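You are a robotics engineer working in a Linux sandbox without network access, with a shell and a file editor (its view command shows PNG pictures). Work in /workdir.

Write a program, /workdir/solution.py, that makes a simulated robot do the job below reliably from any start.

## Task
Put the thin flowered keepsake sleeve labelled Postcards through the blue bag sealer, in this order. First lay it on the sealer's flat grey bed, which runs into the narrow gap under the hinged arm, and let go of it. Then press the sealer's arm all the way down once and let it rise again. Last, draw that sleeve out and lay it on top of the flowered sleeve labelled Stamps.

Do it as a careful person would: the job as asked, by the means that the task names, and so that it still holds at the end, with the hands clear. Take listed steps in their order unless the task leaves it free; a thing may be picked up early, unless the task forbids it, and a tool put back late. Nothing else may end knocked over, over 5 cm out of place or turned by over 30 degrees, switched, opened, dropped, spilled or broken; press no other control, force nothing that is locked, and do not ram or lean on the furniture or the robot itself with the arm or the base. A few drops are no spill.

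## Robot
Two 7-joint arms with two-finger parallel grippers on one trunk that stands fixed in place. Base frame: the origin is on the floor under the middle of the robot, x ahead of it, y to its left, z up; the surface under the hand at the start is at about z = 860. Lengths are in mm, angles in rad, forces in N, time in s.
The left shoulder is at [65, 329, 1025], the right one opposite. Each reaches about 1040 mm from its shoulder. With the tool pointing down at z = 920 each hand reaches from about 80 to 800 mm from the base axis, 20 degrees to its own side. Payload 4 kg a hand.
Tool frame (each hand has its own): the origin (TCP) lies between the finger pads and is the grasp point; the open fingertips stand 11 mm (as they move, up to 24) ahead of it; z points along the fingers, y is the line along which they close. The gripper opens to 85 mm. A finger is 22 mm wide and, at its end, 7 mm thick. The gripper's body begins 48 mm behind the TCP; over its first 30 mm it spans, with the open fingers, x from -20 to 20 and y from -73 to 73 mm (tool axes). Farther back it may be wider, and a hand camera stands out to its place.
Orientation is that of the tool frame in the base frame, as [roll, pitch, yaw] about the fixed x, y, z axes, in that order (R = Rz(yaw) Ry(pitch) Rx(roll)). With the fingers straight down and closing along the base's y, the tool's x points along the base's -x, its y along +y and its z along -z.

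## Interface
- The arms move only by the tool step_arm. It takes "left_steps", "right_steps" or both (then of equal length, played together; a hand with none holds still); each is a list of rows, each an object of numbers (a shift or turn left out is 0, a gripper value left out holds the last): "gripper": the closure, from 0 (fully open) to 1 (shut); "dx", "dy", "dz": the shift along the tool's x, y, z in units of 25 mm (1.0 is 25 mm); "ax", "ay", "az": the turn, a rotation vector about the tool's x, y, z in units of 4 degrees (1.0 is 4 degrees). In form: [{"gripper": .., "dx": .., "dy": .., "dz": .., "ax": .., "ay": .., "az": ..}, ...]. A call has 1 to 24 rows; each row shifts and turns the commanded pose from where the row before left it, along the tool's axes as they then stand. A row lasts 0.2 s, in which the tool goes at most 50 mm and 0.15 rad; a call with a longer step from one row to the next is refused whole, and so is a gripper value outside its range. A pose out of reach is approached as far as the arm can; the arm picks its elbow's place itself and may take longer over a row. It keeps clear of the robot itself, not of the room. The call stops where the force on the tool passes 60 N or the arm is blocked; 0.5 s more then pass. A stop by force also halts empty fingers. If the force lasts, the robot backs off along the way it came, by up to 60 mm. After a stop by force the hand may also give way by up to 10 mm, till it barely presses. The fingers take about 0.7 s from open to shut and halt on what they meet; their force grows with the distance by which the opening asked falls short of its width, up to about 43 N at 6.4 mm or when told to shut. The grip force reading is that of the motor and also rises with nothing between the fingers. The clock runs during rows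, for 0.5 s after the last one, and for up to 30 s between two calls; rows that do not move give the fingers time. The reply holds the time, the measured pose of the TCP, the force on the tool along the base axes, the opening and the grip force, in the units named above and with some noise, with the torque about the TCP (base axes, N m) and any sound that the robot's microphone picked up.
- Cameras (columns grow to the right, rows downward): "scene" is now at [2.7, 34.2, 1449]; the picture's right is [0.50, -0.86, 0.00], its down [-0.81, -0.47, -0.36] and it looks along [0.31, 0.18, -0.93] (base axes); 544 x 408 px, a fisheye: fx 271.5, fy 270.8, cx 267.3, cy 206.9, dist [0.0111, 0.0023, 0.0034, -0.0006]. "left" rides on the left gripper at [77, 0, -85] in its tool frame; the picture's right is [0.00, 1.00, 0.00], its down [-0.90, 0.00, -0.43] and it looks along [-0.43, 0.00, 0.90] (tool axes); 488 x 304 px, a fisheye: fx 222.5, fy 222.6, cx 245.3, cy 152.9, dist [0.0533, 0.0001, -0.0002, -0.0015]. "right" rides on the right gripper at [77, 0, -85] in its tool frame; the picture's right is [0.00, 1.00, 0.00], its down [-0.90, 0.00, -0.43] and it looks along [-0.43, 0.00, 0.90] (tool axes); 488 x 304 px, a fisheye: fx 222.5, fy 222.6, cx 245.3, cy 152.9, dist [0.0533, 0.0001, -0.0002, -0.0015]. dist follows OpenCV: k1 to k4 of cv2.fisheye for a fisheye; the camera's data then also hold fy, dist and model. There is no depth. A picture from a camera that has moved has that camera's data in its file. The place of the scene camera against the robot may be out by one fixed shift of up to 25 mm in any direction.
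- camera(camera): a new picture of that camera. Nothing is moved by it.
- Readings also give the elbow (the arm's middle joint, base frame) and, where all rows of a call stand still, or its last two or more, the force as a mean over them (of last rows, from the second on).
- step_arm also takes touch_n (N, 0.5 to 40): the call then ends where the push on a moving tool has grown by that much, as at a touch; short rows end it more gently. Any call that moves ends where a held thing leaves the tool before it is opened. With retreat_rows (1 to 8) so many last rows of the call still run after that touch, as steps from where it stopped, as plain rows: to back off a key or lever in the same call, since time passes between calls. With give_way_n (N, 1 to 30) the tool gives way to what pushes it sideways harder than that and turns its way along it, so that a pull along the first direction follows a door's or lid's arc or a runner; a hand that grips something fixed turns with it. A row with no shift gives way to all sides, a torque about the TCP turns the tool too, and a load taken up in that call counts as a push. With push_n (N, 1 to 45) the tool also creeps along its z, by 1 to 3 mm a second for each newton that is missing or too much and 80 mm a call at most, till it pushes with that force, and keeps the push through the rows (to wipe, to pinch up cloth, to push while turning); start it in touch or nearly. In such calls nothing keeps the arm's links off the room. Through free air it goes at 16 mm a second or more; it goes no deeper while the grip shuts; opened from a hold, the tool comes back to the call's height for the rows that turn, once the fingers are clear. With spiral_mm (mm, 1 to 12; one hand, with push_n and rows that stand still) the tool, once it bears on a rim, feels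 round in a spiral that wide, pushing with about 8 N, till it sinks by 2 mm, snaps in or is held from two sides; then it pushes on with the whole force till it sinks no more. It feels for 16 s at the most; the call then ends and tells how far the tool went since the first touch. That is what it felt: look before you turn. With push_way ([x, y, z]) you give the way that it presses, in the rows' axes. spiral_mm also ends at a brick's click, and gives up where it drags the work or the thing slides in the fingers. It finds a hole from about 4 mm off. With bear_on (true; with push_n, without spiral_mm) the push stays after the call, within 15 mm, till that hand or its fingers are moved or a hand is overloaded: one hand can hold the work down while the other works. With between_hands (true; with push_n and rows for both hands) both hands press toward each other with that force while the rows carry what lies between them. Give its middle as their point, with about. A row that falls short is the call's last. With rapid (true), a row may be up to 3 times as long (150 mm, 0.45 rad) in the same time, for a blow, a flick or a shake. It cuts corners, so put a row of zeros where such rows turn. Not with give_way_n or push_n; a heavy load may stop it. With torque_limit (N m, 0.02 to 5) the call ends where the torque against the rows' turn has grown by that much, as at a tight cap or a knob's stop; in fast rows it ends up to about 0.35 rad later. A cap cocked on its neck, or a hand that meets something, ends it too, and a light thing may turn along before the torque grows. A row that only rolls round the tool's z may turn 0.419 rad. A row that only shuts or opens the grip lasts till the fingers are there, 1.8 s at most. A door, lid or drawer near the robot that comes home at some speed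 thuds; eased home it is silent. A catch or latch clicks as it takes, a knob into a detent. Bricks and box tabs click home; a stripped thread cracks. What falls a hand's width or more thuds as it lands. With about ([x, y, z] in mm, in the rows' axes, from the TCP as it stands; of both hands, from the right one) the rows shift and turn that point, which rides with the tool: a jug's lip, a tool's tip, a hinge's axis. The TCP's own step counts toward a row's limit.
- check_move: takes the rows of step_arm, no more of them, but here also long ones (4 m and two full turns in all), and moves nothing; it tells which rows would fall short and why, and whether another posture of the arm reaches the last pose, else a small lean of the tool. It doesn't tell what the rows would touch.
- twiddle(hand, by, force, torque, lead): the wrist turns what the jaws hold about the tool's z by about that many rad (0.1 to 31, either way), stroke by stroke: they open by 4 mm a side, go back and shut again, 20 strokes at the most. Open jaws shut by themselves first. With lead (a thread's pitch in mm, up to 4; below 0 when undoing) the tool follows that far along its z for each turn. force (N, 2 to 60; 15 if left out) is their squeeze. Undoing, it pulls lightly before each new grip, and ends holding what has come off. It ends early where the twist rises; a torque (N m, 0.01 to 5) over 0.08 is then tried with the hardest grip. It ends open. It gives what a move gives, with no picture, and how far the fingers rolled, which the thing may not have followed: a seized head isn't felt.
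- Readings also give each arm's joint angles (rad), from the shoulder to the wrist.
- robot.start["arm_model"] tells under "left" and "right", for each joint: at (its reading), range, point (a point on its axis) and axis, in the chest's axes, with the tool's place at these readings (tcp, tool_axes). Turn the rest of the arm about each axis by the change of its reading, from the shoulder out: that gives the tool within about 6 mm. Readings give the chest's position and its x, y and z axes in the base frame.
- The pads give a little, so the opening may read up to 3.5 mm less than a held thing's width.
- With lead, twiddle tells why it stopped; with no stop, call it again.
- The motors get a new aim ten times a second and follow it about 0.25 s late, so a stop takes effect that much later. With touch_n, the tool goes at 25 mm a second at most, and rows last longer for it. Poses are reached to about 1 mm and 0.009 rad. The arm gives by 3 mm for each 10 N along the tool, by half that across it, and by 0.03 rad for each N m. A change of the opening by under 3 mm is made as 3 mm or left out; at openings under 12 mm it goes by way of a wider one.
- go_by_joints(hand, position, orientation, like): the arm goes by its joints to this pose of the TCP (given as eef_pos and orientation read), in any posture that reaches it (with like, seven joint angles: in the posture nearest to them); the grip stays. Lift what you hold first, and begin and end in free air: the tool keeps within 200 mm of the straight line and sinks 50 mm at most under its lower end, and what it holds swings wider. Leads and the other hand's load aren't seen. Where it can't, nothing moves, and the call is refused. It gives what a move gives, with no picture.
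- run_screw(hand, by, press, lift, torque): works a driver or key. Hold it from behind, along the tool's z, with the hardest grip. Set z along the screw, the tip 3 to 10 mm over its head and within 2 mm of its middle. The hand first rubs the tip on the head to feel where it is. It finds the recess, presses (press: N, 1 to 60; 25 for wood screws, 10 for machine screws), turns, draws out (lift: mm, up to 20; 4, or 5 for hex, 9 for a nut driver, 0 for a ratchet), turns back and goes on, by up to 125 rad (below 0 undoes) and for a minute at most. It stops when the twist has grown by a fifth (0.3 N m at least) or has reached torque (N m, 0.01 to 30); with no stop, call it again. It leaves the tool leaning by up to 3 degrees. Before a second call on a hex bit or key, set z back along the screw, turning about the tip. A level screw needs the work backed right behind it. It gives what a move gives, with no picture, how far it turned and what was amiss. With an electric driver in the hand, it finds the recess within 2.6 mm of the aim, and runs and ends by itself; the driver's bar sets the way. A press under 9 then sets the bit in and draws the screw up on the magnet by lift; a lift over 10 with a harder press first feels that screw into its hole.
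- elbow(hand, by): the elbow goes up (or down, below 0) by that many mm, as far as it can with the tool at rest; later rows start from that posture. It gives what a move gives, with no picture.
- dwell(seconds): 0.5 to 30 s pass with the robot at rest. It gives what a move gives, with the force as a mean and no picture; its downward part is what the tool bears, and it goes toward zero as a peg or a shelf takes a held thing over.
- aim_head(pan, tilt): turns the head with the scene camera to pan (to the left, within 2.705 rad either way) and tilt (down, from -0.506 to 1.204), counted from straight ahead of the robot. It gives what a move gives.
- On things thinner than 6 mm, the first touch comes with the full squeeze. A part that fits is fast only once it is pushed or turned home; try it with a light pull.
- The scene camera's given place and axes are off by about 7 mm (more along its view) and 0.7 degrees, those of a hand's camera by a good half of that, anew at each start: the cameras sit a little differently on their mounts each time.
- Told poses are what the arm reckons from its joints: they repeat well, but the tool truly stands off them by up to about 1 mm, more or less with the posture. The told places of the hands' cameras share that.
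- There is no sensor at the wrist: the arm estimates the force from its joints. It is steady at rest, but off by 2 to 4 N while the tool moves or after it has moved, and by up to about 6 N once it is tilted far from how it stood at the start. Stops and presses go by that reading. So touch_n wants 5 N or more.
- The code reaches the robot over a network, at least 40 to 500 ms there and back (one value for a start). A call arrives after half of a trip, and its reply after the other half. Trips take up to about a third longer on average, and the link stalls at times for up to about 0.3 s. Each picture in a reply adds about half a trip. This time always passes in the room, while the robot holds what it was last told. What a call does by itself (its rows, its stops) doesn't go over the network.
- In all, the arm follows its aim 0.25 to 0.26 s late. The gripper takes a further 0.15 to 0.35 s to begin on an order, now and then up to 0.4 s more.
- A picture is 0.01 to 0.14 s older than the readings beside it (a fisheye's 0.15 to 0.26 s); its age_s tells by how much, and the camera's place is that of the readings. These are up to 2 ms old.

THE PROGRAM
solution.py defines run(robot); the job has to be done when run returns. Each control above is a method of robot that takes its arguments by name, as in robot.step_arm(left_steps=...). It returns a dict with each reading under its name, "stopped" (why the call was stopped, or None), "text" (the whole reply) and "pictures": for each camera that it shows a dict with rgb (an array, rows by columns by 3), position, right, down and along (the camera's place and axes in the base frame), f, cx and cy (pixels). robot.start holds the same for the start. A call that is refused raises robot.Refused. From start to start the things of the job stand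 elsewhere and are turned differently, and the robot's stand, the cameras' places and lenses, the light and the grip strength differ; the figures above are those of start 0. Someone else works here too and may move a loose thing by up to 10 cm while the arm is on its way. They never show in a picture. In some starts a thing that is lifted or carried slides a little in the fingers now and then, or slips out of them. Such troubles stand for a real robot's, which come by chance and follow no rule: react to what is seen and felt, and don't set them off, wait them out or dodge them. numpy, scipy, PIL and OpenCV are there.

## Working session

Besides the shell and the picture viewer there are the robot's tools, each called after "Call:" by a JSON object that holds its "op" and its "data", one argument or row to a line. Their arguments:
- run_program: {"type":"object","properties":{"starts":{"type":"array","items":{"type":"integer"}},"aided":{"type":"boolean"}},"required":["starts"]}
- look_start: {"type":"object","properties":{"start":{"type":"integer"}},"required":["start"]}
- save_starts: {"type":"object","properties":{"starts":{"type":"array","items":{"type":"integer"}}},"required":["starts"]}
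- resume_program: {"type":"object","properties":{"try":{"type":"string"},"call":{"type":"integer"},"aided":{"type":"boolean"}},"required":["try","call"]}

Start 0 reads:
time_s: 0.0
left_eef_pos: [319.1, 198.9, 1210.7]
left_orientation: [-3.138, 0.001, 3.141]
left_wrist_force: [0.0, 0.0, 0.0]
left_ft_torque: [0.0, 0.0, 0.0]
left_gripper_width: 85.2
left_finger_force: 0.1
left_joint angles: [1.773, -0.164, 1.087, 1.393, 0.148, 1.82, 2.487]
left_elbow: [81.1, 389.9, 1441.0]
right_eef_pos: [456.6, -51.7, 1145.3]
right_orientation: [3.142, 0.0, -3.14]
right_wrist_force: [0.0, 0.0, 0.0]
right_ft_torque: [0.0, 0.0, 0.0]
right_gripper_width: 85.2
right_finger_force: 0.0
right_joint angles: [0.557, 0.429, -0.096, 0.995, 0.04, 1.721, 2.505]
right_elbow: [211.1, -241.9, 1408.0]
chest position: [-0.1, -0.1, 1024.9]
chest axes: [[1.0, 0.0004, 0.0], [-0.0004, 1.0, 0.0], [0.0, 0.0, 1.0]]
head pan, tilt: [0.527, 1.201]
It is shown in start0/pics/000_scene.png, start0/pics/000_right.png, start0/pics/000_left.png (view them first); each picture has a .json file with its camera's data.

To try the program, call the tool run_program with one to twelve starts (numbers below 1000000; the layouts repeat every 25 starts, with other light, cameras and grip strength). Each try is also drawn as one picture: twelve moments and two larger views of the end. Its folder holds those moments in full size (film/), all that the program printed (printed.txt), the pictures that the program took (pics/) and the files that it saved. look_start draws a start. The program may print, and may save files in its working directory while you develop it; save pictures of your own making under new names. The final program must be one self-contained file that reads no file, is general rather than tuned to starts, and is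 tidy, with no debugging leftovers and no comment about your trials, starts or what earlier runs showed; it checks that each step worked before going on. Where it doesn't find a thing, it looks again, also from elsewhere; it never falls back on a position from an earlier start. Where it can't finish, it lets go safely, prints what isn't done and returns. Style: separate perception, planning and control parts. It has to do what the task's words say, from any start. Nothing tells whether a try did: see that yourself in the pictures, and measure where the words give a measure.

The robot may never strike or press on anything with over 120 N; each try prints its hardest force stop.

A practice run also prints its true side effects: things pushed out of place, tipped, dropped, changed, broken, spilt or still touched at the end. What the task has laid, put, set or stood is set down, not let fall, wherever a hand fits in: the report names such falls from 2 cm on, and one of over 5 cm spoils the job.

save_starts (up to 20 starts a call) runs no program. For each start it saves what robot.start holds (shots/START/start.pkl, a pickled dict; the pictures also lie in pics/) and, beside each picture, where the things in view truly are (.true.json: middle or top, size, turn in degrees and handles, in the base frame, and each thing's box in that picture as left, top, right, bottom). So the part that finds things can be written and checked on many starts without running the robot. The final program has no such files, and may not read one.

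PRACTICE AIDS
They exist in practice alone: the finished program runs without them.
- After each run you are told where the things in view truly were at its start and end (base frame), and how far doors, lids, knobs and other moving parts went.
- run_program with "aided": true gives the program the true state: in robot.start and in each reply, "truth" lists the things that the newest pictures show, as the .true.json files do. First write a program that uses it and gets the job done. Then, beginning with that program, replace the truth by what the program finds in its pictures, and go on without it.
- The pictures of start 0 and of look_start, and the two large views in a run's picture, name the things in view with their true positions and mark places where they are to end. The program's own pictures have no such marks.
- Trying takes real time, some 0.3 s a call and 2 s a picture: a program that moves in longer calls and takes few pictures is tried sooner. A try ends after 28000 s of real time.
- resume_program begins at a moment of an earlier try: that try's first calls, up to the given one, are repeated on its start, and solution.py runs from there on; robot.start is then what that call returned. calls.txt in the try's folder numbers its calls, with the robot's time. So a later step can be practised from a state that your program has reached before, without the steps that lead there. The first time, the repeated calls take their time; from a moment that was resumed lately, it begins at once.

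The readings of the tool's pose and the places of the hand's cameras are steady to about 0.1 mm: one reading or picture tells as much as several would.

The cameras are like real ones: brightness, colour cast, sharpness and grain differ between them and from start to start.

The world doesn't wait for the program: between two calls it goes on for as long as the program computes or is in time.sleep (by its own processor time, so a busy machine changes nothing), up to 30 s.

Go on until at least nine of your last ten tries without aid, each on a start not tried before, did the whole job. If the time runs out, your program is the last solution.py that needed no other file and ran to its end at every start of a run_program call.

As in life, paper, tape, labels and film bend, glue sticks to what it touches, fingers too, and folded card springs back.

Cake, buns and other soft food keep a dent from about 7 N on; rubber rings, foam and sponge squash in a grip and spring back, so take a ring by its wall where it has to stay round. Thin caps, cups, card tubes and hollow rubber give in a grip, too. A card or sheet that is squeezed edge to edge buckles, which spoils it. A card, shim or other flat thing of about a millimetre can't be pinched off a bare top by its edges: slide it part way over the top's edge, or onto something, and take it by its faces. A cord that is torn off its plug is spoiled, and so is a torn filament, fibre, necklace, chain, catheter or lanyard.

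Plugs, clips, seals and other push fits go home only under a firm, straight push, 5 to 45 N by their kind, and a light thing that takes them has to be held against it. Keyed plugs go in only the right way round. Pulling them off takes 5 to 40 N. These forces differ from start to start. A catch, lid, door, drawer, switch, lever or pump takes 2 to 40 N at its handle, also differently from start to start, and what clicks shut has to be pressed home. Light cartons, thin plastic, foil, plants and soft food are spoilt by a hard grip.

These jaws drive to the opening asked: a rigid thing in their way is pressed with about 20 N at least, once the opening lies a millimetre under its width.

```bash
cd /workdir; ls -laR . | head -50; cat start0/pics/*.json; nproc; python3 -c "import cv2,scipy,numpy;print(cv2.__version__,scipy.__version__,numpy.__version__)"; pip list 2>/dev/null
```

```text
.:
total 16
drwxr-xr-x  4 agent agent 4096 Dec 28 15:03 .
drwxr-xr-x 22 root  root  4096 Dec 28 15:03 ..
drwxr-xr-x  2 agent agent 4096 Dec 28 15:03 pics
drwxr-xr-x  3 agent agent 4096 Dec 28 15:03 start0

./pics:
total 8
drwxr-xr-x 2 agent agent 4096 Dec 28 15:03 .
drwxr-xr-x 4 agent agent 4096 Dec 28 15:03 ..

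./start0:
total 12
drwxr-xr-x 3 agent agent 4096 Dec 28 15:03 .
drwxr-xr-x 4 agent agent 4096 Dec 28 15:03 ..
drwxr-xr-x 2 agent agent 4096 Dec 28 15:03 pics

./start0/pics:
total 740
drwxr-xr-x 2 agent agent   4096 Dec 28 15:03 .
drwxr-xr-x 3 agent agent   4096 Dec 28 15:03 ..
-rw-r--r-- 1 agent agent    268 Jan  1  1970 000_left.json
-rw-r--r-- 1 agent agent 236419 Jan  1  1970 000_left.png
-rw-r--r-- 1 agent agent    269 Jan  1  1970 000_right.json
-rw-r--r-- 1 agent agent 211496 Jan  1  1970 000_right.png
-rw-r--r-- 1 agent agent    266 Jan  1  1970 000_scene.json
-rw-r--r-- 1 agent agent 284426 Jan  1  1970 000_scene.png
{"position": [242.3, 198.6, 1295.4], "right": [-0.0007, 1.0, -0.0032], "down": [0.9019, 0.002, 0.432], "along": [0.432, -0.0026, -0.9019], "f": 222.5, "cx": 245.3, "cy": 152.9, "fy": 222.6, "dist": [0.0533, 0.0001, -0.0002, -0.0015], "model": "fisheye", "age_s": 0.18}{"position": [380.3, -51.6, 1230.1], "right": [-0.0022, 1.0, 0.0002], "down": [0.9029, 0.0019, 0.4299], "along": [0.4299, 0.0011, -0.9029], "f": 222.5, "cx": 245.3, "cy": 152.9, "fy": 222.6, "dist": [0.0533, 0.0001, -0.0002, -0.0015], "model": "fisheye", "age_s": 0.21}{"position": [2.7, 34.2, 1449.0], "right": [0.5041, -0.8636, 0.0], "down": [-0.805, -0.4698, -0.3624], "along": [0.313, 0.1827, -0.932], "f": 271.5, "cx": 267.3, "cy": 206.9, "fy": 270.8, "dist": [0.0111, 0.0023, 0.0034, -0.0006], "model": "fisheye", "age_s": 0.176}2
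4.12.0 1.16.1 2.3.5
```

View /workdir/start0/pics/000_scene.png

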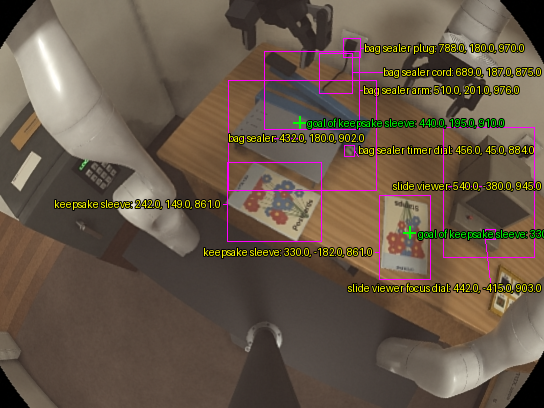

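View /workdir/start0/pics/000_right.png

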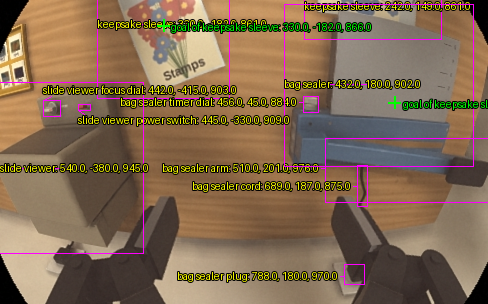

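View /workdir/start0/pics/000_left.png

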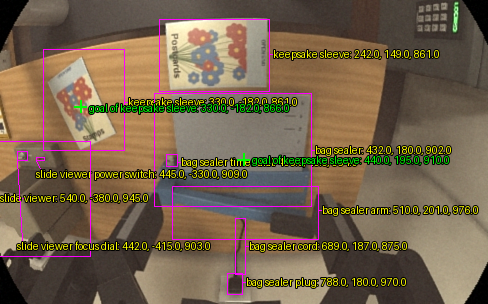

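Call:
{"op": "save_starts", "data": {
  "starts": [0,1,2,3,4,5,6,7,8,9,10,11]
}}

```text
shots/0: start.pkl, pics/000_scene.true.json, pics/000_right.true.json, pics/000_left.true.json
shots/1: start.pkl, pics/000_scene.true.json, pics/000_right.true.json, pics/000_left.true.json
shots/2: start.pkl, pics/000_scene.true.json, pics/000_right.true.json, pics/000_left.true.json
shots/3: start.pkl, pics/000_scene.true.json, pics/000_right.true.json, pics/000_left.true.json
shots/4: start.pkl, pics/000_scene.true.json, pics/000_right.true.json, pics/000_left.true.json
shots/5: start.pkl, pics/000_scene.true.json, pics/000_right.true.json, pics/000_left.true.json
shots/6: start.pkl, pics/000_scene.true.json, pics/000_right.true.json, pics/000_left.true.json
shots/7: start.pkl, pics/000_scene.true.json, pics/000_right.true.json, pics/000_left.true.json
shots/8: start.pkl, pics/000_scene.true.json, pics/000_right.true.json, pics/000_left.true.json
shots/9: start.pkl, pics/000_scene.true.json, pics/000_right.true.json, pics/000_left.true.json
shots/10: start.pkl, pics/000_scene.true.json, pics/000_right.true.json, pics/000_left.true.json
shots/11: start.pkl, pics/000_scene.true.json, pics/000_right.true.json, pics/000_left.true.json
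```

```bash
cd /workdir; ls -R shots | head -40; cat shots/0/pics/*scene.true.json
```

```text
shots:
0
1
10
11
2
3
4
5
6
7
8
9

shots/0:
pics
start.pkl

shots/0/pics:
000_left.json
000_left.png
000_left.true.json
000_right.json
000_right.png
000_right.true.json
000_scene.json
000_scene.png
000_scene.true.json

shots/1:
pics
start.pkl

shots/1/pics:
000_left.json
000_left.png
000_left.true.json
000_right.json
000_right.png
000_right.true.json
{"time_s": 0.0, "things": [{"name": "keepsake sleeve", "centre": [242.0, 149.0, 861.0], "size": [130.0, 190.0, 3.0], "yaw": 1.0, "tilt": 0, "foot_top_z": [860.0, 863.0], "box": [227, 162, 321, 241]}, {"name": "bag sealer bed", "top": [440.0, 195.0, 910.0], "size": [200.0, 200.0], "yaw": 90.0}, {"name": "bag sealer arm", "centre": [510.0, 201.0, 976.0], "moves": "turns", "axis": [-1.0, 0.0, 0.0], "pivot": [510.0, 40.0, 935.0], "now": -0.0, "shut_open": [0.0, 16.0], "box": [264, 51, 359, 129]}, {"name": "keepsake sleeve", "centre": [330.0, -182.0, 861.0], "size": [130.0, 190.0, 3.0], "yaw": 109.0, "tilt": 0, "foot_top_z": [860.0, 863.0], "box": [379, 195, 430, 279]}, {"name": "bag sealer timer dial", "centre": [456.0, 45.0, 884.0], "handles": [[449.0, 45.0, 884.0]], "moves": "turns", "axis": [1.0, 0.0, 0.0], "pivot": [465.0, 45.0, 884.0], "now": 0.0, "shut_open": [0.0, 120.0], "box": [344, 145, 354, 156]}, {"name": "bag sealer", "centre": [432.0, 180.0, 902.0], "size": [320.0, 245.0, 85.0], "yaw": -90.0, "tilt": 0, "foot_top_z": [860.0, 945.0], "box": [228, 80, 376, 190]}, {"name": "slide viewer power switch", "centre": [445.0, -330.0, 909.0], "moves": "turns", "axis": [0.0, 1.0, 0.0], "pivot": [450.0, -330.0, 895.0], "now": -0.0, "shut_open": [0.0, 40.0]}, {"name": "slide viewer", "centre": [540.0, -380.0, 945.0], "size": [180.0, 240.0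, 170.0], "yaw": -90.0, "tilt": 0, "foot_top_z": [860.0, 1030.0], "box": [443, 127, 534, 257]}, {"name": "bag sealer cord", "centre": [689.0, 187.0, 875.0], "corners": [[555.0, 180.0, 875.0], [555.0, 180.0, 875.0], [777.0, 179.0, 897.0], [777.0, 181.0, 919.0]], "top_z": 940.0, "box": [319, 53, 352, 93]}, {"name": "bag sealer plug", "centre": [788.0, 180.0, 970.0], "size": [36.0, 40.0, 43.0], "yaw": -90.0, "tilt": 90, "foot_top_z": [950.0, 990.0], "box": [343, 38, 360, 57]}, {"name": "slide viewer focus dial", "centre": [442.0, -415.0, 903.0], "handles": [[442.0, -415.0, 911.0]], "moves": "turns", "axis": [0.0, 0.0, -1.0], "pivot": [442.0, -415.0, 895.0], "now": 0.0, "shut_open": [0.0, 180.0], "box": [485, 229, 495, 239]}]}
```

Call:
{"op": "save_starts", "data": {
  "starts": [12,13,14,15,16,17,18,19,20,21,22,23,24]
}}

```text
shots/12: start.pkl, pics/000_scene.true.json, pics/000_right.true.json, pics/000_left.true.json
shots/13: start.pkl, pics/000_scene.true.json, pics/000_right.true.json, pics/000_left.true.json
shots/14: start.pkl, pics/000_scene.true.json, pics/000_right.true.json, pics/000_left.true.json
shots/15: start.pkl, pics/000_scene.true.json, pics/000_right.true.json, pics/000_left.true.json
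shots/16: start.pkl, pics/000_scene.true.json, pics/000_right.true.json, pics/000_left.true.json
shots/17: start.pkl, pics/000_scene.true.json, pics/000_right.true.json, pics/000_left.true.json
shots/18: start.pkl, pics/000_scene.true.json, pics/000_right.true.json, pics/000_left.true.json
shots/19: start.pkl, pics/000_scene.true.json, pics/000_right.true.json, pics/000_left.true.json
shots/20: start.pkl, pics/000_scene.true.json, pics/000_right.true.json, pics/000_left.true.json
shots/21: start.pkl, pics/000_scene.true.json, pics/000_right.true.json, pics/000_left.true.json
shots/22: start.pkl, pics/000_scene.true.json, pics/000_right.true.json, pics/000_left.true.json
shots/23: start.pkl, pics/000_scene.true.json, pics/000_right.true.json, pics/000_left.true.json
shots/24: start.pkl, pics/000_scene.true.json, pics/000_right.true.json, pics/000_left.true.json
```

```bash
cd /workdir; cat > summ.py <<'E'
import json,pickle,glob,sys,numpy as np
for s in range(25):
    d=pickle.load(open(f'shots/{s}/start.pkl','rb'))
    T={}
    for c in ['scene','left','right']:
        for t in json.load(open(f'shots/{s}/pics/000_{c}.true.json'))['things']:
            T[(t['name'],tuple(t.get('centre',t.get('top'))))]=t
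    print('==',s,d['left_eef_pos'],d['right_eef_pos'],d.get('head pan, tilt'), d['pictures']['scene']['position'],d['chest position'])
    for k,t in sorted(T.items()):
        if t['name'] in('keepsake sleeve','bag sealer','bag sealer bed'):
            print('   ',t['name'],k[1],t['size'],t['yaw'])
        elif t['name']=='bag sealer arm': print('   ',t['name'],k[1],t['axis'],t['pivot'],t['shut_open'])
    print('    others',[ (k[0],k[1]) for k in T if not k[0].startswith('bag sealer') and k[0]!='keepsake sleeve'])
E
python3 summ.py; python3 -c "
import pickle
d=pickle.load(open('shots/0/start.pkl','rb'))
for k,v in d.items():
    if k!='pictures': print(k,':',v)
print({k:(v if k!='rgb' else v.shape) for k,v in d['pictures']['left'].items()})
"
```

```text
== 0 [319.1, 198.9, 1210.7] [456.6, -51.7, 1145.3] [0.527, 1.201] [   2.7   34.2 1449. ] [-0.1, -0.1, 1024.9]
    bag sealer (432.0, 180.0, 902.0) [320.0, 245.0, 85.0] -90.0
    bag sealer arm (510.0, 201.0, 976.0) [-1.0, 0.0, 0.0] [510.0, 40.0, 935.0] [0.0, 16.0]
    bag sealer bed (440.0, 195.0, 910.0) [200.0, 200.0] 90.0
    keepsake sleeve (242.0, 149.0, 861.0) [130.0, 190.0, 3.0] 1.0
    keepsake sleeve (330.0, -182.0, 861.0) [130.0, 190.0, 3.0] 109.0
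    others [('slide viewer power switch', (445.0, -330.0, 909.0)), ('slide viewer', (540.0, -380.0, 945.0)), ('slide viewer focus dial', (442.0, -415.0, 903.0))]
== 1 [349.6, 141.2, 1185.5] [341.0, -158.4, 1221.4] [-0.436, 0.843] [  35.2  -42.5 1479.6] [0.0, 0.1, 1024.9]
    bag sealer (382.0, 80.0, 902.0) [320.0, 245.0, 85.0] -90.0
    bag sealer arm (460.0, 101.0, 976.0) [-1.0, 0.0, 0.0] [460.0, -60.0, 935.0] [0.0, 16.0]
    bag sealer bed (390.0, 95.0, 910.0) [200.0, 200.0] 90.0
    keepsake sleeve (190.0, 68.0, 861.0) [130.0, 190.0, 3.0] -180.0
    keepsake sleeve (306.0, -199.0, 861.0) [130.0, 190.0, 3.0] 98.0
    others [('slide viewer power switch', (395.0, -430.0, 909.0)), ('small carton', (620.0, -120.0, 1560.0))]
== 2 [334.6, 171.8, 1175.4] [352.5, -132.5, 1226.2] [-0.033, 0.991] [  32.3   -3.  1465.4] [-0.1, -0.2, 1024.7]
    bag sealer (382.0, 130.0, 902.0) [320.0, 245.0, 85.0] -90.0
    bag sealer arm (460.0, 151.0, 976.0) [-1.0, 0.0, 0.0] [460.0, -10.0, 935.0] [0.0, 16.0]
    bag sealer bed (390.0, 145.0, 910.0) [200.0, 200.0] 90.0
    keepsake sleeve (190.0, 117.0, 861.0) [130.0, 190.0, 3.0] -180.0
    keepsake sleeve (393.0, -226.0, 861.0) [130.0, 190.0, 3.0] 101.0
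    others [('slide viewer power switch', (395.0, -380.0, 909.0)), ('small carton', (620.0, -70.0, 1560.0)), ('slide viewer', (490.0, -430.0, 945.0))]
== 3 [346.9, 146.1, 1225.1] [433.3, -153.4, 1145.5] [-0.354, 1.201] [   7.7  -23.5 1449.1] [0.2, 0.2, 1024.8]
    bag sealer (382.0, 80.0, 902.0) [320.0, 245.0, 85.0] -90.0
    bag sealer arm (460.0, 101.0, 976.0) [-1.0, 0.0, 0.0] [460.0, -60.0, 935.0] [0.0, 16.0]
    bag sealer bed (390.0, 95.0, 910.0) [200.0, 200.0] 90.0
    keepsake sleeve (200.0, 136.0, 861.0) [130.0, 190.0, 3.0] -173.0
    keepsake sleeve (334.0, -272.0, 861.0) [130.0, 190.0, 3.0] 76.0
    others [('slide viewer power switch', (395.0, -430.0, 909.0)), ('slide viewer', (490.0, -480.0, 945.0)), ('slide viewer focus dial', (392.0, -515.0, 903.0))]
== 4 [426.3, 172.2, 1145.2] [351.1, -134.5, 1226.7] [-0.367, 0.812] [  40.2  -36.8 1482.7] [-0.0, 0.1, 1024.7]
    bag sealer (432.0, 130.0, 902.0) [320.0, 245.0, 85.0] -90.0
    bag sealer arm (510.0, 151.0, 976.0) [-1.0, 0.0, 0.0] [510.0, -10.0, 935.0] [0.0, 16.0]
    bag sealer bed (440.0, 145.0, 910.0) [200.0, 200.0] 90.0
    keepsake sleeve (250.0, 151.0, 861.0) [130.0, 190.0, 3.0] -9.0
    keepsake sleeve (279.0, -354.0, 861.0) [130.0, 190.0, 3.0] 40.0
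    others [('slide viewer power switch', (445.0, -380.0, 909.0))]
== 5 [412.5, 203.8, 1145.8] [353.0, -129.2, 1189.0] [-0.318, 0.86] [  38.2  -31.  1477.7] [-0.1, -0.1, 1024.8]
    bag sealer (382.0, 130.0, 902.0) [320.0, 245.0, 85.0] -90.0
    bag sealer arm (460.0, 151.0, 976.0) [-1.0, 0.0, 0.0] [460.0, -10.0, 935.0] [0.0, 16.0]
    bag sealer bed (390.0, 145.0, 910.0) [200.0, 200.0] 90.0
    keepsake sleeve (190.0, 117.0, 861.0) [130.0, 190.0, 3.0] -180.0
    keepsake sleeve (488.0, -185.0, 861.0) [130.0, 190.0, 3.0] 23.0
    others [('slide viewer power switch', (395.0, -380.0, 909.0)), ('slide viewer', (490.0, -430.0, 945.0)), ('slide viewer focus dial', (392.0, -465.0, 903.0))]
== 6 [334.6, 172.1, 1212.8] [357.1, -117.3, 1145.3] [0.145, 1.201] [  11.2    9.9 1449.1] [-0.0, 0.1, 1024.8]
    bag sealer (432.0, 130.0, 902.0) [320.0, 245.0, 85.0] -90.0
    bag sealer arm (510.0, 151.0, 976.0) [-1.0, 0.0, 0.0] [510.0, -10.0, 935.0] [0.0, 16.0]
    bag sealer bed (440.0, 145.0, 910.0) [200.0, 200.0] 90.0
    keepsake sleeve (240.0, 117.0, 861.0) [130.0, 190.0, 3.0] -180.0
    keepsake sleeve (487.0, -171.0, 861.0) [130.0, 190.0, 3.0] 11.0
    others [('slide viewer power switch', (445.0, -380.0, 909.0)), ('slide viewer', (540.0, -430.0, 945.0)), ('slide viewer focus dial', (442.0, -465.0, 903.0))]
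== 7 [376.3, 264.5, 1179.0] [350.9, -135.5, 1215.7] [0.079, 0.979] [  33.2    7.  1466.6] [-0.0, 0.1, 1024.7]
    bag sealer (432.0, 130.0, 902.0) [320.0, 245.0, 85.0] -90.0
    bag sealer arm (510.0, 151.0, 976.0) [-1.0, 0.0, 0.0] [510.0, -10.0, 935.0] [0.0, 16.0]
    bag sealer bed (440.0, 145.0, 910.0) [200.0, 200.0] 90.0
    keepsake sleeve (240.0, 117.0, 861.0) [130.0, 190.0, 3.0] -180.0
    keepsake sleeve (284.0, -244.0, 861.0) [130.0, 190.0, 3.0] 115.0
    others [('slide viewer power switch', (445.0, -380.0, 909.0))]
== 8 [332.1, 176.4, 1202.6] [370.7, -64.9, 1186.1] [-0.051, 0.789] [  48.4   -5.4 1485.1] [0.0, 0.1, 1024.8]
    bag sealer (382.0, 130.0, 902.0) [320.0, 245.0, 85.0] -90.0
    bag sealer arm (460.0, 151.0, 976.0) [-1.0, 0.0, 0.0] [460.0, -10.0, 935.0] [0.0, 16.0]
    bag sealer bed (390.0, 145.0, 910.0) [200.0, 200.0] 90.0
    keepsake sleeve (190.0, 117.0, 861.0) [130.0, 190.0, 3.0] -180.0
    keepsake sleeve (374.0, -200.0, 861.0) [130.0, 190.0, 3.0] 95.0
    others [('slide viewer power switch', (395.0, -380.0, 909.0)), ('small carton', (620.0, -70.0, 1560.0))]
== 9 [299.0, 229.3, 1239.8] [373.6, -43.3, 1254.6] [0.091, 1.164] [  15.5    6.5 1451.7] [-0.1, 0.0, 1024.7]
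    bag sealer (382.0, 180.0, 902.0) [320.0, 245.0, 85.0] -90.0
    bag sealer arm (460.0, 201.0, 976.0) [-1.0, 0.0, 0.0] [460.0, 40.0, 935.0] [0.0, 16.0]
    bag sealer bed (390.0, 195.0, 910.0) [200.0, 200.0] 90.0
    keepsake sleeve (191.0, 76.0, 861.0) [130.0, 190.0, 3.0] -178.0
    keepsake sleeve (256.0, -158.0, 861.0) [130.0, 190.0, 3.0] 116.0
    others []
== 10 [337.4, 166.3, 1213.8] [348.8, -140.1, 1195.7] [-0.033, 1.201] [  11.9   -2.2 1449.1] [0.1, -0.1, 1024.8]
    bag sealer (432.0, 130.0, 902.0) [320.0, 245.0, 85.0] -90.0
    bag sealer arm (510.0, 151.0, 976.0) [-1.0, 0.0, 0.0] [510.0, -10.0, 935.0] [0.0, 16.0]
    bag sealer bed (440.0, 145.0, 910.0) [200.0, 200.0] 90.0
    keepsake sleeve (240.0, 117.0, 861.0) [130.0, 190.0, 3.0] -180.0
    keepsake sleeve (287.0, -372.0, 861.0) [130.0, 190.0, 3.0] -18.0
    others [('slide viewer', (540.0, -430.0, 945.0)), ('slide viewer focus dial', (442.0, -465.0, 903.0))]
== 11 [414.6, 199.0, 1145.3] [353.0, -128.6, 1189.0] [-0.206, 1.073] [  23.1  -16.5 1458.5] [-0.0, -0.0, 1024.8]
    bag sealer (432.0, 130.0, 902.0) [320.0, 245.0, 85.0] -90.0
    bag sealer arm (510.0, 151.0, 976.0) [-1.0, 0.0, 0.0] [510.0, -10.0, 935.0] [0.0, 16.0]
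    bag sealer bed (440.0, 145.0, 910.0) [200.0, 200.0] 90.0
    keepsake sleeve (240.0, 117.0, 861.0) [130.0, 190.0, 3.0] -180.0
    keepsake sleeve (292.0, -258.0, 861.0) [130.0, 190.0, 3.0] -36.0
    others [('slide viewer power switch', (445.0, -380.0, 909.0)), ('slide viewer', (540.0, -430.0, 945.0)), ('slide viewer focus dial', (442.0, -465.0, 903.0))]
== 12 [398.8, 369.1, 1145.6] [369.8, -70.8, 1145.7] [0.499, 0.831] [  33.2   48.6 1480.8] [-0.1, -0.0, 1024.7]
    bag sealer (432.0, 180.0, 902.0) [320.0, 245.0, 85.0] -90.0
    bag sealer arm (510.0, 201.0, 976.0) [-1.0, 0.0, 0.0] [510.0, 40.0, 935.0] [0.0, 16.0]
    bag sealer bed (440.0, 195.0, 910.0) [200.0, 200.0] 90.0
    keepsake sleeve (240.0, 167.0, 861.0) [130.0, 190.0, 3.0] -180.0
    keepsake sleeve (359.0, -125.0, 861.0) [130.0, 190.0, 3.0] -112.0
    others [('slide viewer power switch', (445.0, -330.0, 909.0)), ('slide viewer', (540.0, -380.0, 945.0)), ('slide viewer focus dial', (442.0, -415.0, 903.0))]
== 13 [375.0, 266.8, 1189.7] [458.9, -31.3, 1145.2] [0.138, 1.187] [  12.6    9.5 1449.9] [0.2, 0.1, 1024.7]
    bag sealer (432.0, 180.0, 902.0) [320.0, 245.0, 85.0] -90.0
    bag sealer arm (510.0, 201.0, 976.0) [-1.0, 0.0, 0.0] [510.0, 40.0, 935.0] [0.0, 16.0]
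    bag sealer bed (440.0, 195.0, 910.0) [200.0, 200.0] 90.0
    keepsake sleeve (240.0, 167.0, 861.0) [130.0, 190.0, 3.0] -180.0
    keepsake sleeve (464.0, -111.0, 861.0) [130.0, 190.0, 3.0] -14.0
    others [('slide viewer power switch', (445.0, -330.0, 909.0)), ('slide viewer', (540.0, -380.0, 945.0))]
== 14 [312.3, 209.7, 1233.5] [375.9, -14.0, 1176.9] [0.284, 1.201] [   9.2   19.  1449.1] [0.0, 0.1, 1024.7]
    bag sealer (382.0, 180.0, 902.0) [320.0, 245.0, 85.0] -90.0
    bag sealer arm (460.0, 201.0, 976.0) [-1.0, 0.0, 0.0] [460.0, 40.0, 935.0] [0.0, 16.0]
    bag sealer bed (390.0, 195.0, 910.0) [200.0, 200.0] 90.0
    keepsake sleeve (190.0, 168.0, 861.0) [130.0, 190.0, 3.0] -180.0
    keepsake sleeve (399.0, -153.0, 861.0) [130.0, 190.0, 3.0] 69.0
    others [('slide viewer power switch', (395.0, -330.0, 909.0))]
== 15 [300.8, 225.0, 1219.0] [363.8, -96.0, 1145.4] [0.213, 1.049] [  25.3   17.5 1460.6] [0.1, -0.1, 1024.8]
    bag sealer (482.0, 130.0, 902.0) [320.0, 245.0, 85.0] -90.0
    bag sealer arm (560.0, 151.0, 976.0) [-1.0, 0.0, 0.0] [560.0, -10.0, 935.0] [0.0, 16.0]
    bag sealer bed (490.0, 145.0, 910.0) [200.0, 200.0] 90.0
    keepsake sleeve (305.0, 132.0, 861.0) [130.0, 190.0, 3.0] -5.0
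    keepsake sleeve (535.0, -143.0, 861.0) [130.0, 190.0, 3.0] 78.0
    others [('slide viewer power switch', (495.0, -380.0, 909.0))]
== 16 [309.0, 214.7, 1217.5] [361.0, -104.7, 1145.3] [-0.398, 0.88] [  34.1  -38.  1475.9] [-0.1, 0.1, 1024.8]
    bag sealer (432.0, 130.0, 902.0) [320.0, 245.0, 85.0] -90.0
    bag sealer arm (510.0, 151.0, 976.0) [-1.0, 0.0, 0.0] [510.0, -10.0, 935.0] [0.0, 16.0]
    bag sealer bed (440.0, 145.0, 910.0) [200.0, 200.0] 90.0
    keepsake sleeve (246.0, 160.0, 861.0) [130.0, 190.0, 3.0] -174.0
    keepsake sleeve (295.0, -198.0, 861.0) [130.0, 190.0, 3.0] -154.0
    others [('slide viewer power switch', (445.0, -380.0, 909.0)), ('slide viewer', (540.0, -430.0, 945.0)), ('slide viewer focus dial', (442.0, -465.0, 903.0))]
== 17 [329.8, 179.2, 1221.0] [358.9, -112.0, 1145.5] [0.222, 1.201] [  10.2   14.9 1449.1] [-0.0, 0.1, 1024.9]
    bag sealer (382.0, 130.0, 902.0) [320.0, 245.0, 85.0] -90.0
    bag sealer arm (460.0, 151.0, 976.0) [-1.0, 0.0, 0.0] [460.0, -10.0, 935.0] [0.0, 16.0]
    bag sealer bed (390.0, 145.0, 910.0) [200.0, 200.0] 90.0
    keepsake sleeve (190.0, 117.0, 861.0) [130.0, 190.0, 3.0] -180.0
    keepsake sleeve (280.0, -270.0, 861.0) [130.0, 190.0, 3.0] 175.0
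    others [('slide viewer power switch', (395.0, -380.0, 909.0)), ('slide viewer', (490.0, -430.0, 945.0)), ('slide viewer focus dial', (392.0, -465.0, 903.0))]
== 18 [428.7, 395.4, 1145.4] [374.4, -42.0, 1145.9] [0.333, 1.143] [  13.8   24.1 1453.1] [0.1, -0.1, 1025.0]
    bag sealer (382.0, 180.0, 902.0) [320.0, 245.0, 85.0] -90.0
    bag sealer arm (460.0, 201.0, 976.0) [-1.0, 0.0, 0.0] [460.0, 40.0, 935.0] [0.0, 16.0]
    bag sealer bed (390.0, 195.0, 910.0) [200.0, 200.0] 90.0
    keepsake sleeve (190.0, 167.0, 861.0) [130.0, 190.0, 3.0] -180.0
    keepsake sleeve (258.0, -125.0, 861.0) [130.0, 190.0, 3.0] 141.0
    others [('slide viewer power switch', (395.0, -330.0, 909.0)), ('slide viewer', (490.0, -380.0, 945.0)), ('slide viewer focus dial', (392.0, -415.0, 903.0))]
== 19 [371.4, 271.5, 1197.5] [362.7, -100.1, 1168.6] [0.087, 1.047] [  26.9    7.3 1460.6] [-0.1, -0.2, 1024.8]
    bag sealer (432.0, 130.0, 902.0) [320.0, 245.0, 85.0] -90.0
    bag sealer arm (510.0, 151.0, 976.0) [-1.0, 0.0, 0.0] [510.0, -10.0, 935.0] [0.0, 16.0]
    bag sealer bed (440.0, 145.0, 910.0) [200.0, 200.0] 90.0
    keepsake sleeve (244.0, 224.0, 861.0) [130.0, 190.0, 3.0] 5.0
    keepsake sleeve (430.0, -195.0, 861.0) [130.0, 190.0, 3.0] 137.0
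    others [('slide viewer power switch', (445.0, -380.0, 909.0)), ('slide viewer', (540.0, -430.0, 945.0))]
== 20 [334.4, 172.5, 1214.9] [364.4, -94.3, 1145.7] [0.058, 0.867] [  42.6    5.6 1477. ] [0.0, 0.1, 1024.7]
    bag sealer (432.0, 130.0, 902.0) [320.0, 245.0, 85.0] -90.0
    bag sealer arm (510.0, 151.0, 976.0) [-1.0, 0.0, 0.0] [510.0, -10.0, 935.0] [0.0, 16.0]
    bag sealer bed (440.0, 145.0, 910.0) [200.0, 200.0] 90.0
    keepsake sleeve (242.0, 157.0, 861.0) [130.0, 190.0, 3.0] -179.0
    keepsake sleeve (401.0, -197.0, 861.0) [130.0, 190.0, 3.0] 86.0
    others [('slide viewer power switch', (445.0, -380.0, 909.0)), ('slide viewer', (540.0, -430.0, 945.0))]
== 21 [334.0, 173.3, 1184.9] [368.2, -79.4, 1144.9] [-0.297, 1.141] [  14.7  -21.5 1453.2] [0.1, 0.1, 1024.8]
    bag sealer (382.0, 130.0, 902.0) [320.0, 245.0, 85.0] -90.0
    bag sealer arm (460.0, 151.0, 976.0) [-1.0, 0.0, 0.0] [460.0, -10.0, 935.0] [0.0, 16.0]
    bag sealer bed (390.0, 145.0, 910.0) [200.0, 200.0] 90.0
    keepsake sleeve (190.0, 117.0, 861.0) [130.0, 190.0, 3.0] -180.0
    keepsake sleeve (416.0, -195.0, 861.0) [130.0, 190.0, 3.0] 174.0
    others [('slide viewer power switch', (395.0, -380.0, 909.0)), ('slide viewer', (490.0, -430.0, 945.0))]
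== 22 [375.0, 266.6, 1198.9] [364.9, -90.4, 1145.3] [0.414, 1.056] [  19.4   33.1 1459.9] [-0.1, -0.1, 1024.8]
    bag sealer (382.0, 130.0, 902.0) [320.0, 245.0, 85.0] -90.0
    bag sealer arm (460.0, 151.0, 976.0) [-1.0, 0.0, 0.0] [460.0, -10.0, 935.0] [0.0, 16.0]
    bag sealer bed (390.0, 145.0, 910.0) [200.0, 200.0] 90.0
    keepsake sleeve (207.0, 144.0, 861.0) [130.0, 190.0, 3.0] -173.0
    keepsake sleeve (264.0, -251.0, 861.0) [130.0, 190.0, 3.0] 11.0
    others [('slide viewer power switch', (395.0, -380.0, 909.0)), ('slide viewer', (490.0, -430.0, 945.0)), ('small carton', (620.0, 200.0, 1560.0)), ('slide viewer focus dial', (392.0, -465.0, 903.0))]
== 23 [396.8, 232.6, 1183.3] [369.9, -69.8, 1145.5] [-0.424, 0.873] [  33.6  -40.5 1476.5] [-0.1, -0.0, 1025.0]
    bag sealer (382.0, 130.0, 902.0) [320.0, 245.0, 85.0] -90.0
    bag sealer arm (460.0, 151.0, 976.0) [-1.0, 0.0, 0.0] [460.0, -10.0, 935.0] [0.0, 16.0]
    bag sealer bed (390.0, 145.0, 910.0) [200.0, 200.0] 90.0
    keepsake sleeve (190.0, 117.0, 861.0) [130.0, 190.0, 3.0] -180.0
    keepsake sleeve (248.0, -177.0, 861.0) [130.0, 190.0, 3.0] -164.0
    others [('slide viewer power switch', (395.0, -380.0, 909.0)), ('slide viewer', (490.0, -430.0, 945.0)), ('small carton', (620.0, 200.0, 1560.0))]
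== 24 [279.2, 252.0, 1255.3] [370.5, -63.3, 1144.8] [0.428, 1.201] [   5.9   28.2 1449. ] [-0.0, -0.0, 1025.0]
    bag sealer (432.0, 180.0, 902.0) [320.0, 245.0, 85.0] -90.0
    bag sealer arm (510.0, 201.0, 976.0) [-1.0, 0.0, 0.0] [510.0, 40.0, 935.0] [0.0, 16.0]
    bag sealer bed (440.0, 195.0, 910.0) [200.0, 200.0] 90.0
    keepsake sleeve (240.0, 167.0, 861.0) [130.0, 190.0, 3.0] -180.0
    keepsake sleeve (479.0, -127.0, 861.0) [130.0, 190.0, 3.0] 28.0
    others [('slide viewer power switch', (445.0, -330.0, 909.0)), ('slide viewer', (540.0, -380.0, 945.0)), ('slide viewer focus dial', (442.0, -415.0, 903.0))]
stopped : None
text : time_s: 0.0
left_eef_pos: [319.1, 198.9, 1210.7]
left_orientation: [-3.138, 0.001, 3.141]
left_wrist_force: [0.0, 0.0, 0.0]
left_ft_torque: [0.0, 0.0, 0.0]
left_gripper_width: 85.2
left_finger_force: 0.1
left_joint angles: [1.773, -0.164, 1.087, 1.393, 0.148, 1.82, 2.487]
left_elbow: [81.1, 389.9, 1441.0]
right_eef_pos: [456.6, -51.7, 1145.3]
right_orientation: [3.142, 0.0, -3.14]
right_wrist_force: [0.0, 0.0, 0.0]
right_ft_torque: [0.0, 0.0, 0.0]
right_gripper_width: 85.2
right_finger_force: 0.0
right_joint angles: [0.557, 0.429, -0.096, 0.995, 0.04, 1.721, 2.505]
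right_elbow: [211.1, -241.9, 1408.0]
chest position: [-0.1, -0.1, 1024.9]
chest axes: [[1.0, 0.0004, 0.0], [-0.0004, 1.0, 0.0], [0.0, 0.0, 1.0]]
head pan, tilt: [0.527, 1.201]
time_s : 0.0
left_eef_pos : [319.1, 198.9, 1210.7]
left_orientation : [-3.138, 0.001, 3.141]
left_wrist_force : [0.0, 0.0, 0.0]
left_ft_torque : [0.0, 0.0, 0.0]
left_gripper_width : 85.2
left_finger_force : 0.1
left_joint angles : [1.773, -0.164, 1.087, 1.393, 0.148, 1.82, 2.487]
left_elbow : [81.1, 389.9, 1441.0]
right_eef_pos : [456.6, -51.7, 1145.3]
right_orientation : [3.142, 0.0, -3.14]
right_wrist_force : [0.0, 0.0, 0.0]
right_ft_torque : [0.0, 0.0, 0.0]
right_gripper_width : 85.2
right_finger_force : 0.0
right_joint angles : [0.557, 0.429, -0.096, 0.995, 0.04, 1.721, 2.505]
right_elbow : [211.1, -241.9, 1408.0]
chest position : [-0.1, -0.1, 1024.9]
chest axes : [[1.0, 0.0004, 0.0], [-0.0004, 1.0, 0.0], [0.0, 0.0, 1.0]]
head pan, tilt : [0.527, 1.201]
arm_model : {'left': {'at': [1.7736, -0.16441, 1.08682, 1.39277, 0.14888, 1.81968, 2.48762], 'range': [[-3.05433, 3.05433], [-2.19911, 2.19911], [-3.05433, 3.05433], [0.03491, 2.53073], [-3.05433, 3.05433], [-2.04204, 2.04204], [-3.05433, 3.05433]], 'point': [[60.0, 330.0, -128.4], [65.3, 328.9, 0.0], [78.4, 361.4, 207.5], [81.4, 390.2, 416.0], [237.4, 262.5, 469.0], [318.7, 199.9, 495.4], [318.9, 199.3, 327.9]], 'axis': [[0.0, 0.0, -1.0], [0.9795, -0.2013, 0.0], [0.033, 0.1603, 0.9865], [0.6315, 0.7617, -0.1449], [0.7682, -0.5895, 0.2496], [0.6091, 0.7931, -0.0013], [0.0018, -0.0031, -1.0]], 'slides': [False, False, False, False, False, False, False], 'tcp': [319.2, 198.8, 185.9], 'tool_axes': [[-1.0, 0.0009, -0.0019], [0.0009, 1.0, -0.0031], [0.0018, -0.0031, -1.0]]}, 'right': {'at': [0.55676, 0.42883, -0.09547, 0.99414, 0.03997, 1.7202, 2.50437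], 'range': [[-3.05433, 3.05433], [-2.19911, 2.19911], [-3.05433, 3.05433], [0.03491, 2.53073], [-3.05433, 3.05433], [-2.04204, 2.04204], [-3.05433, 3.05433]], 'point': [[60.0, -330.0, -128.4], [62.8, -334.6, 0.0], [140.5, -293.7, 191.3], [210.9, -242.4, 382.9], [372.7, -114.6, 414.2], [456.7, -52.1, 430.0], [456.6, -52.0, 262.5]], 'axis': [[0.0, 0.0, 1.0], [-0.5285, 0.8489, 0.0], [-0.353, -0.2197, -0.9095], [-0.5996, 0.7993, 0.0396], [-0.7945, -0.5887, -0.1489], [-0.5953, 0.8035, 0.0001], [0.0001, -0.0001, 1.0]], 'slides': [False, False, False, False, False, False, False], 'tcp': [456.6, -52.0, 120.5], 'tool_axes': [[-1.0, -0.0005, 0.0001], [-0.0005, 1.0, 0.0001], [-0.0001, 0.0001, -1.0]]}}
{'position': array([ 242.3,  198.6, 1295.4]), 'right': array([-7.0e-04,  1.0e+00, -3.2e-03]), 'down': array([0.9019, 0.002 , 0.432 ]), 'along': array([ 0.432 , -0.0026, -0.9019]), 'f': 222.5, 'cx': 245.3, 'cy': 152.9, 'fy': 222.6, 'dist': array([ 0.0533,  0.0001, -0.0002, -0.0015]), 'model': 'fisheye', 'age_s': 0.18, 'rgb': (304, 488, 3)}
```

```bash
cd /workdir; mkdir -p v; cat > mont.py <<'E'
import sys,cv2,numpy as np
def mont(files,out,cols=3,scale=1.0):
    ims=[cv2.imread(f) if isinstance(f,str) else f for f in files]
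    ims=[cv2.resize(i,None,fx=scale,fy=scale,interpolation=cv2.INTER_CUBIC) for i in ims]
    h=max(i.shape[0] for i in ims);w=max(i.shape[1] for i in ims)
    rows=(len(ims)+cols-1)//cols
    M=np.zeros((rows*h,cols*w,3),np.uint8)
    for k,i in enumerate(ims):
        if isinstance(files[k],str): cv2.putText(i,'/'.join(files[k].split('/')[-3:]).replace('/pics',''),(3,12),0,0.4,(0,255,255),1)
        M[k//cols*h:k//cols*h+i.shape[0],k%cols*w:k%cols*w+i.shape[1]]=i
    cv2.imwrite(out,M)
if __name__=='__main__':
    mont(sys.argv[4:],sys.argv[1],int(sys.argv[2]),float(sys.argv[3]))
E
python3 mont.py v/a.png 3 1 shots/{0,1,2,3,4,5,6,7,8}/pics/000_scene.png; python3 mont.py v/b.png 3 1.2 shots/{0,1,2,3,4,5,6,7,8,9,15,22}/pics/000_left.png; python3 mont.py v/c.png 2 2 shots/{0,6,13,17}/pics/000_right.png
```

```text
(no output)
```

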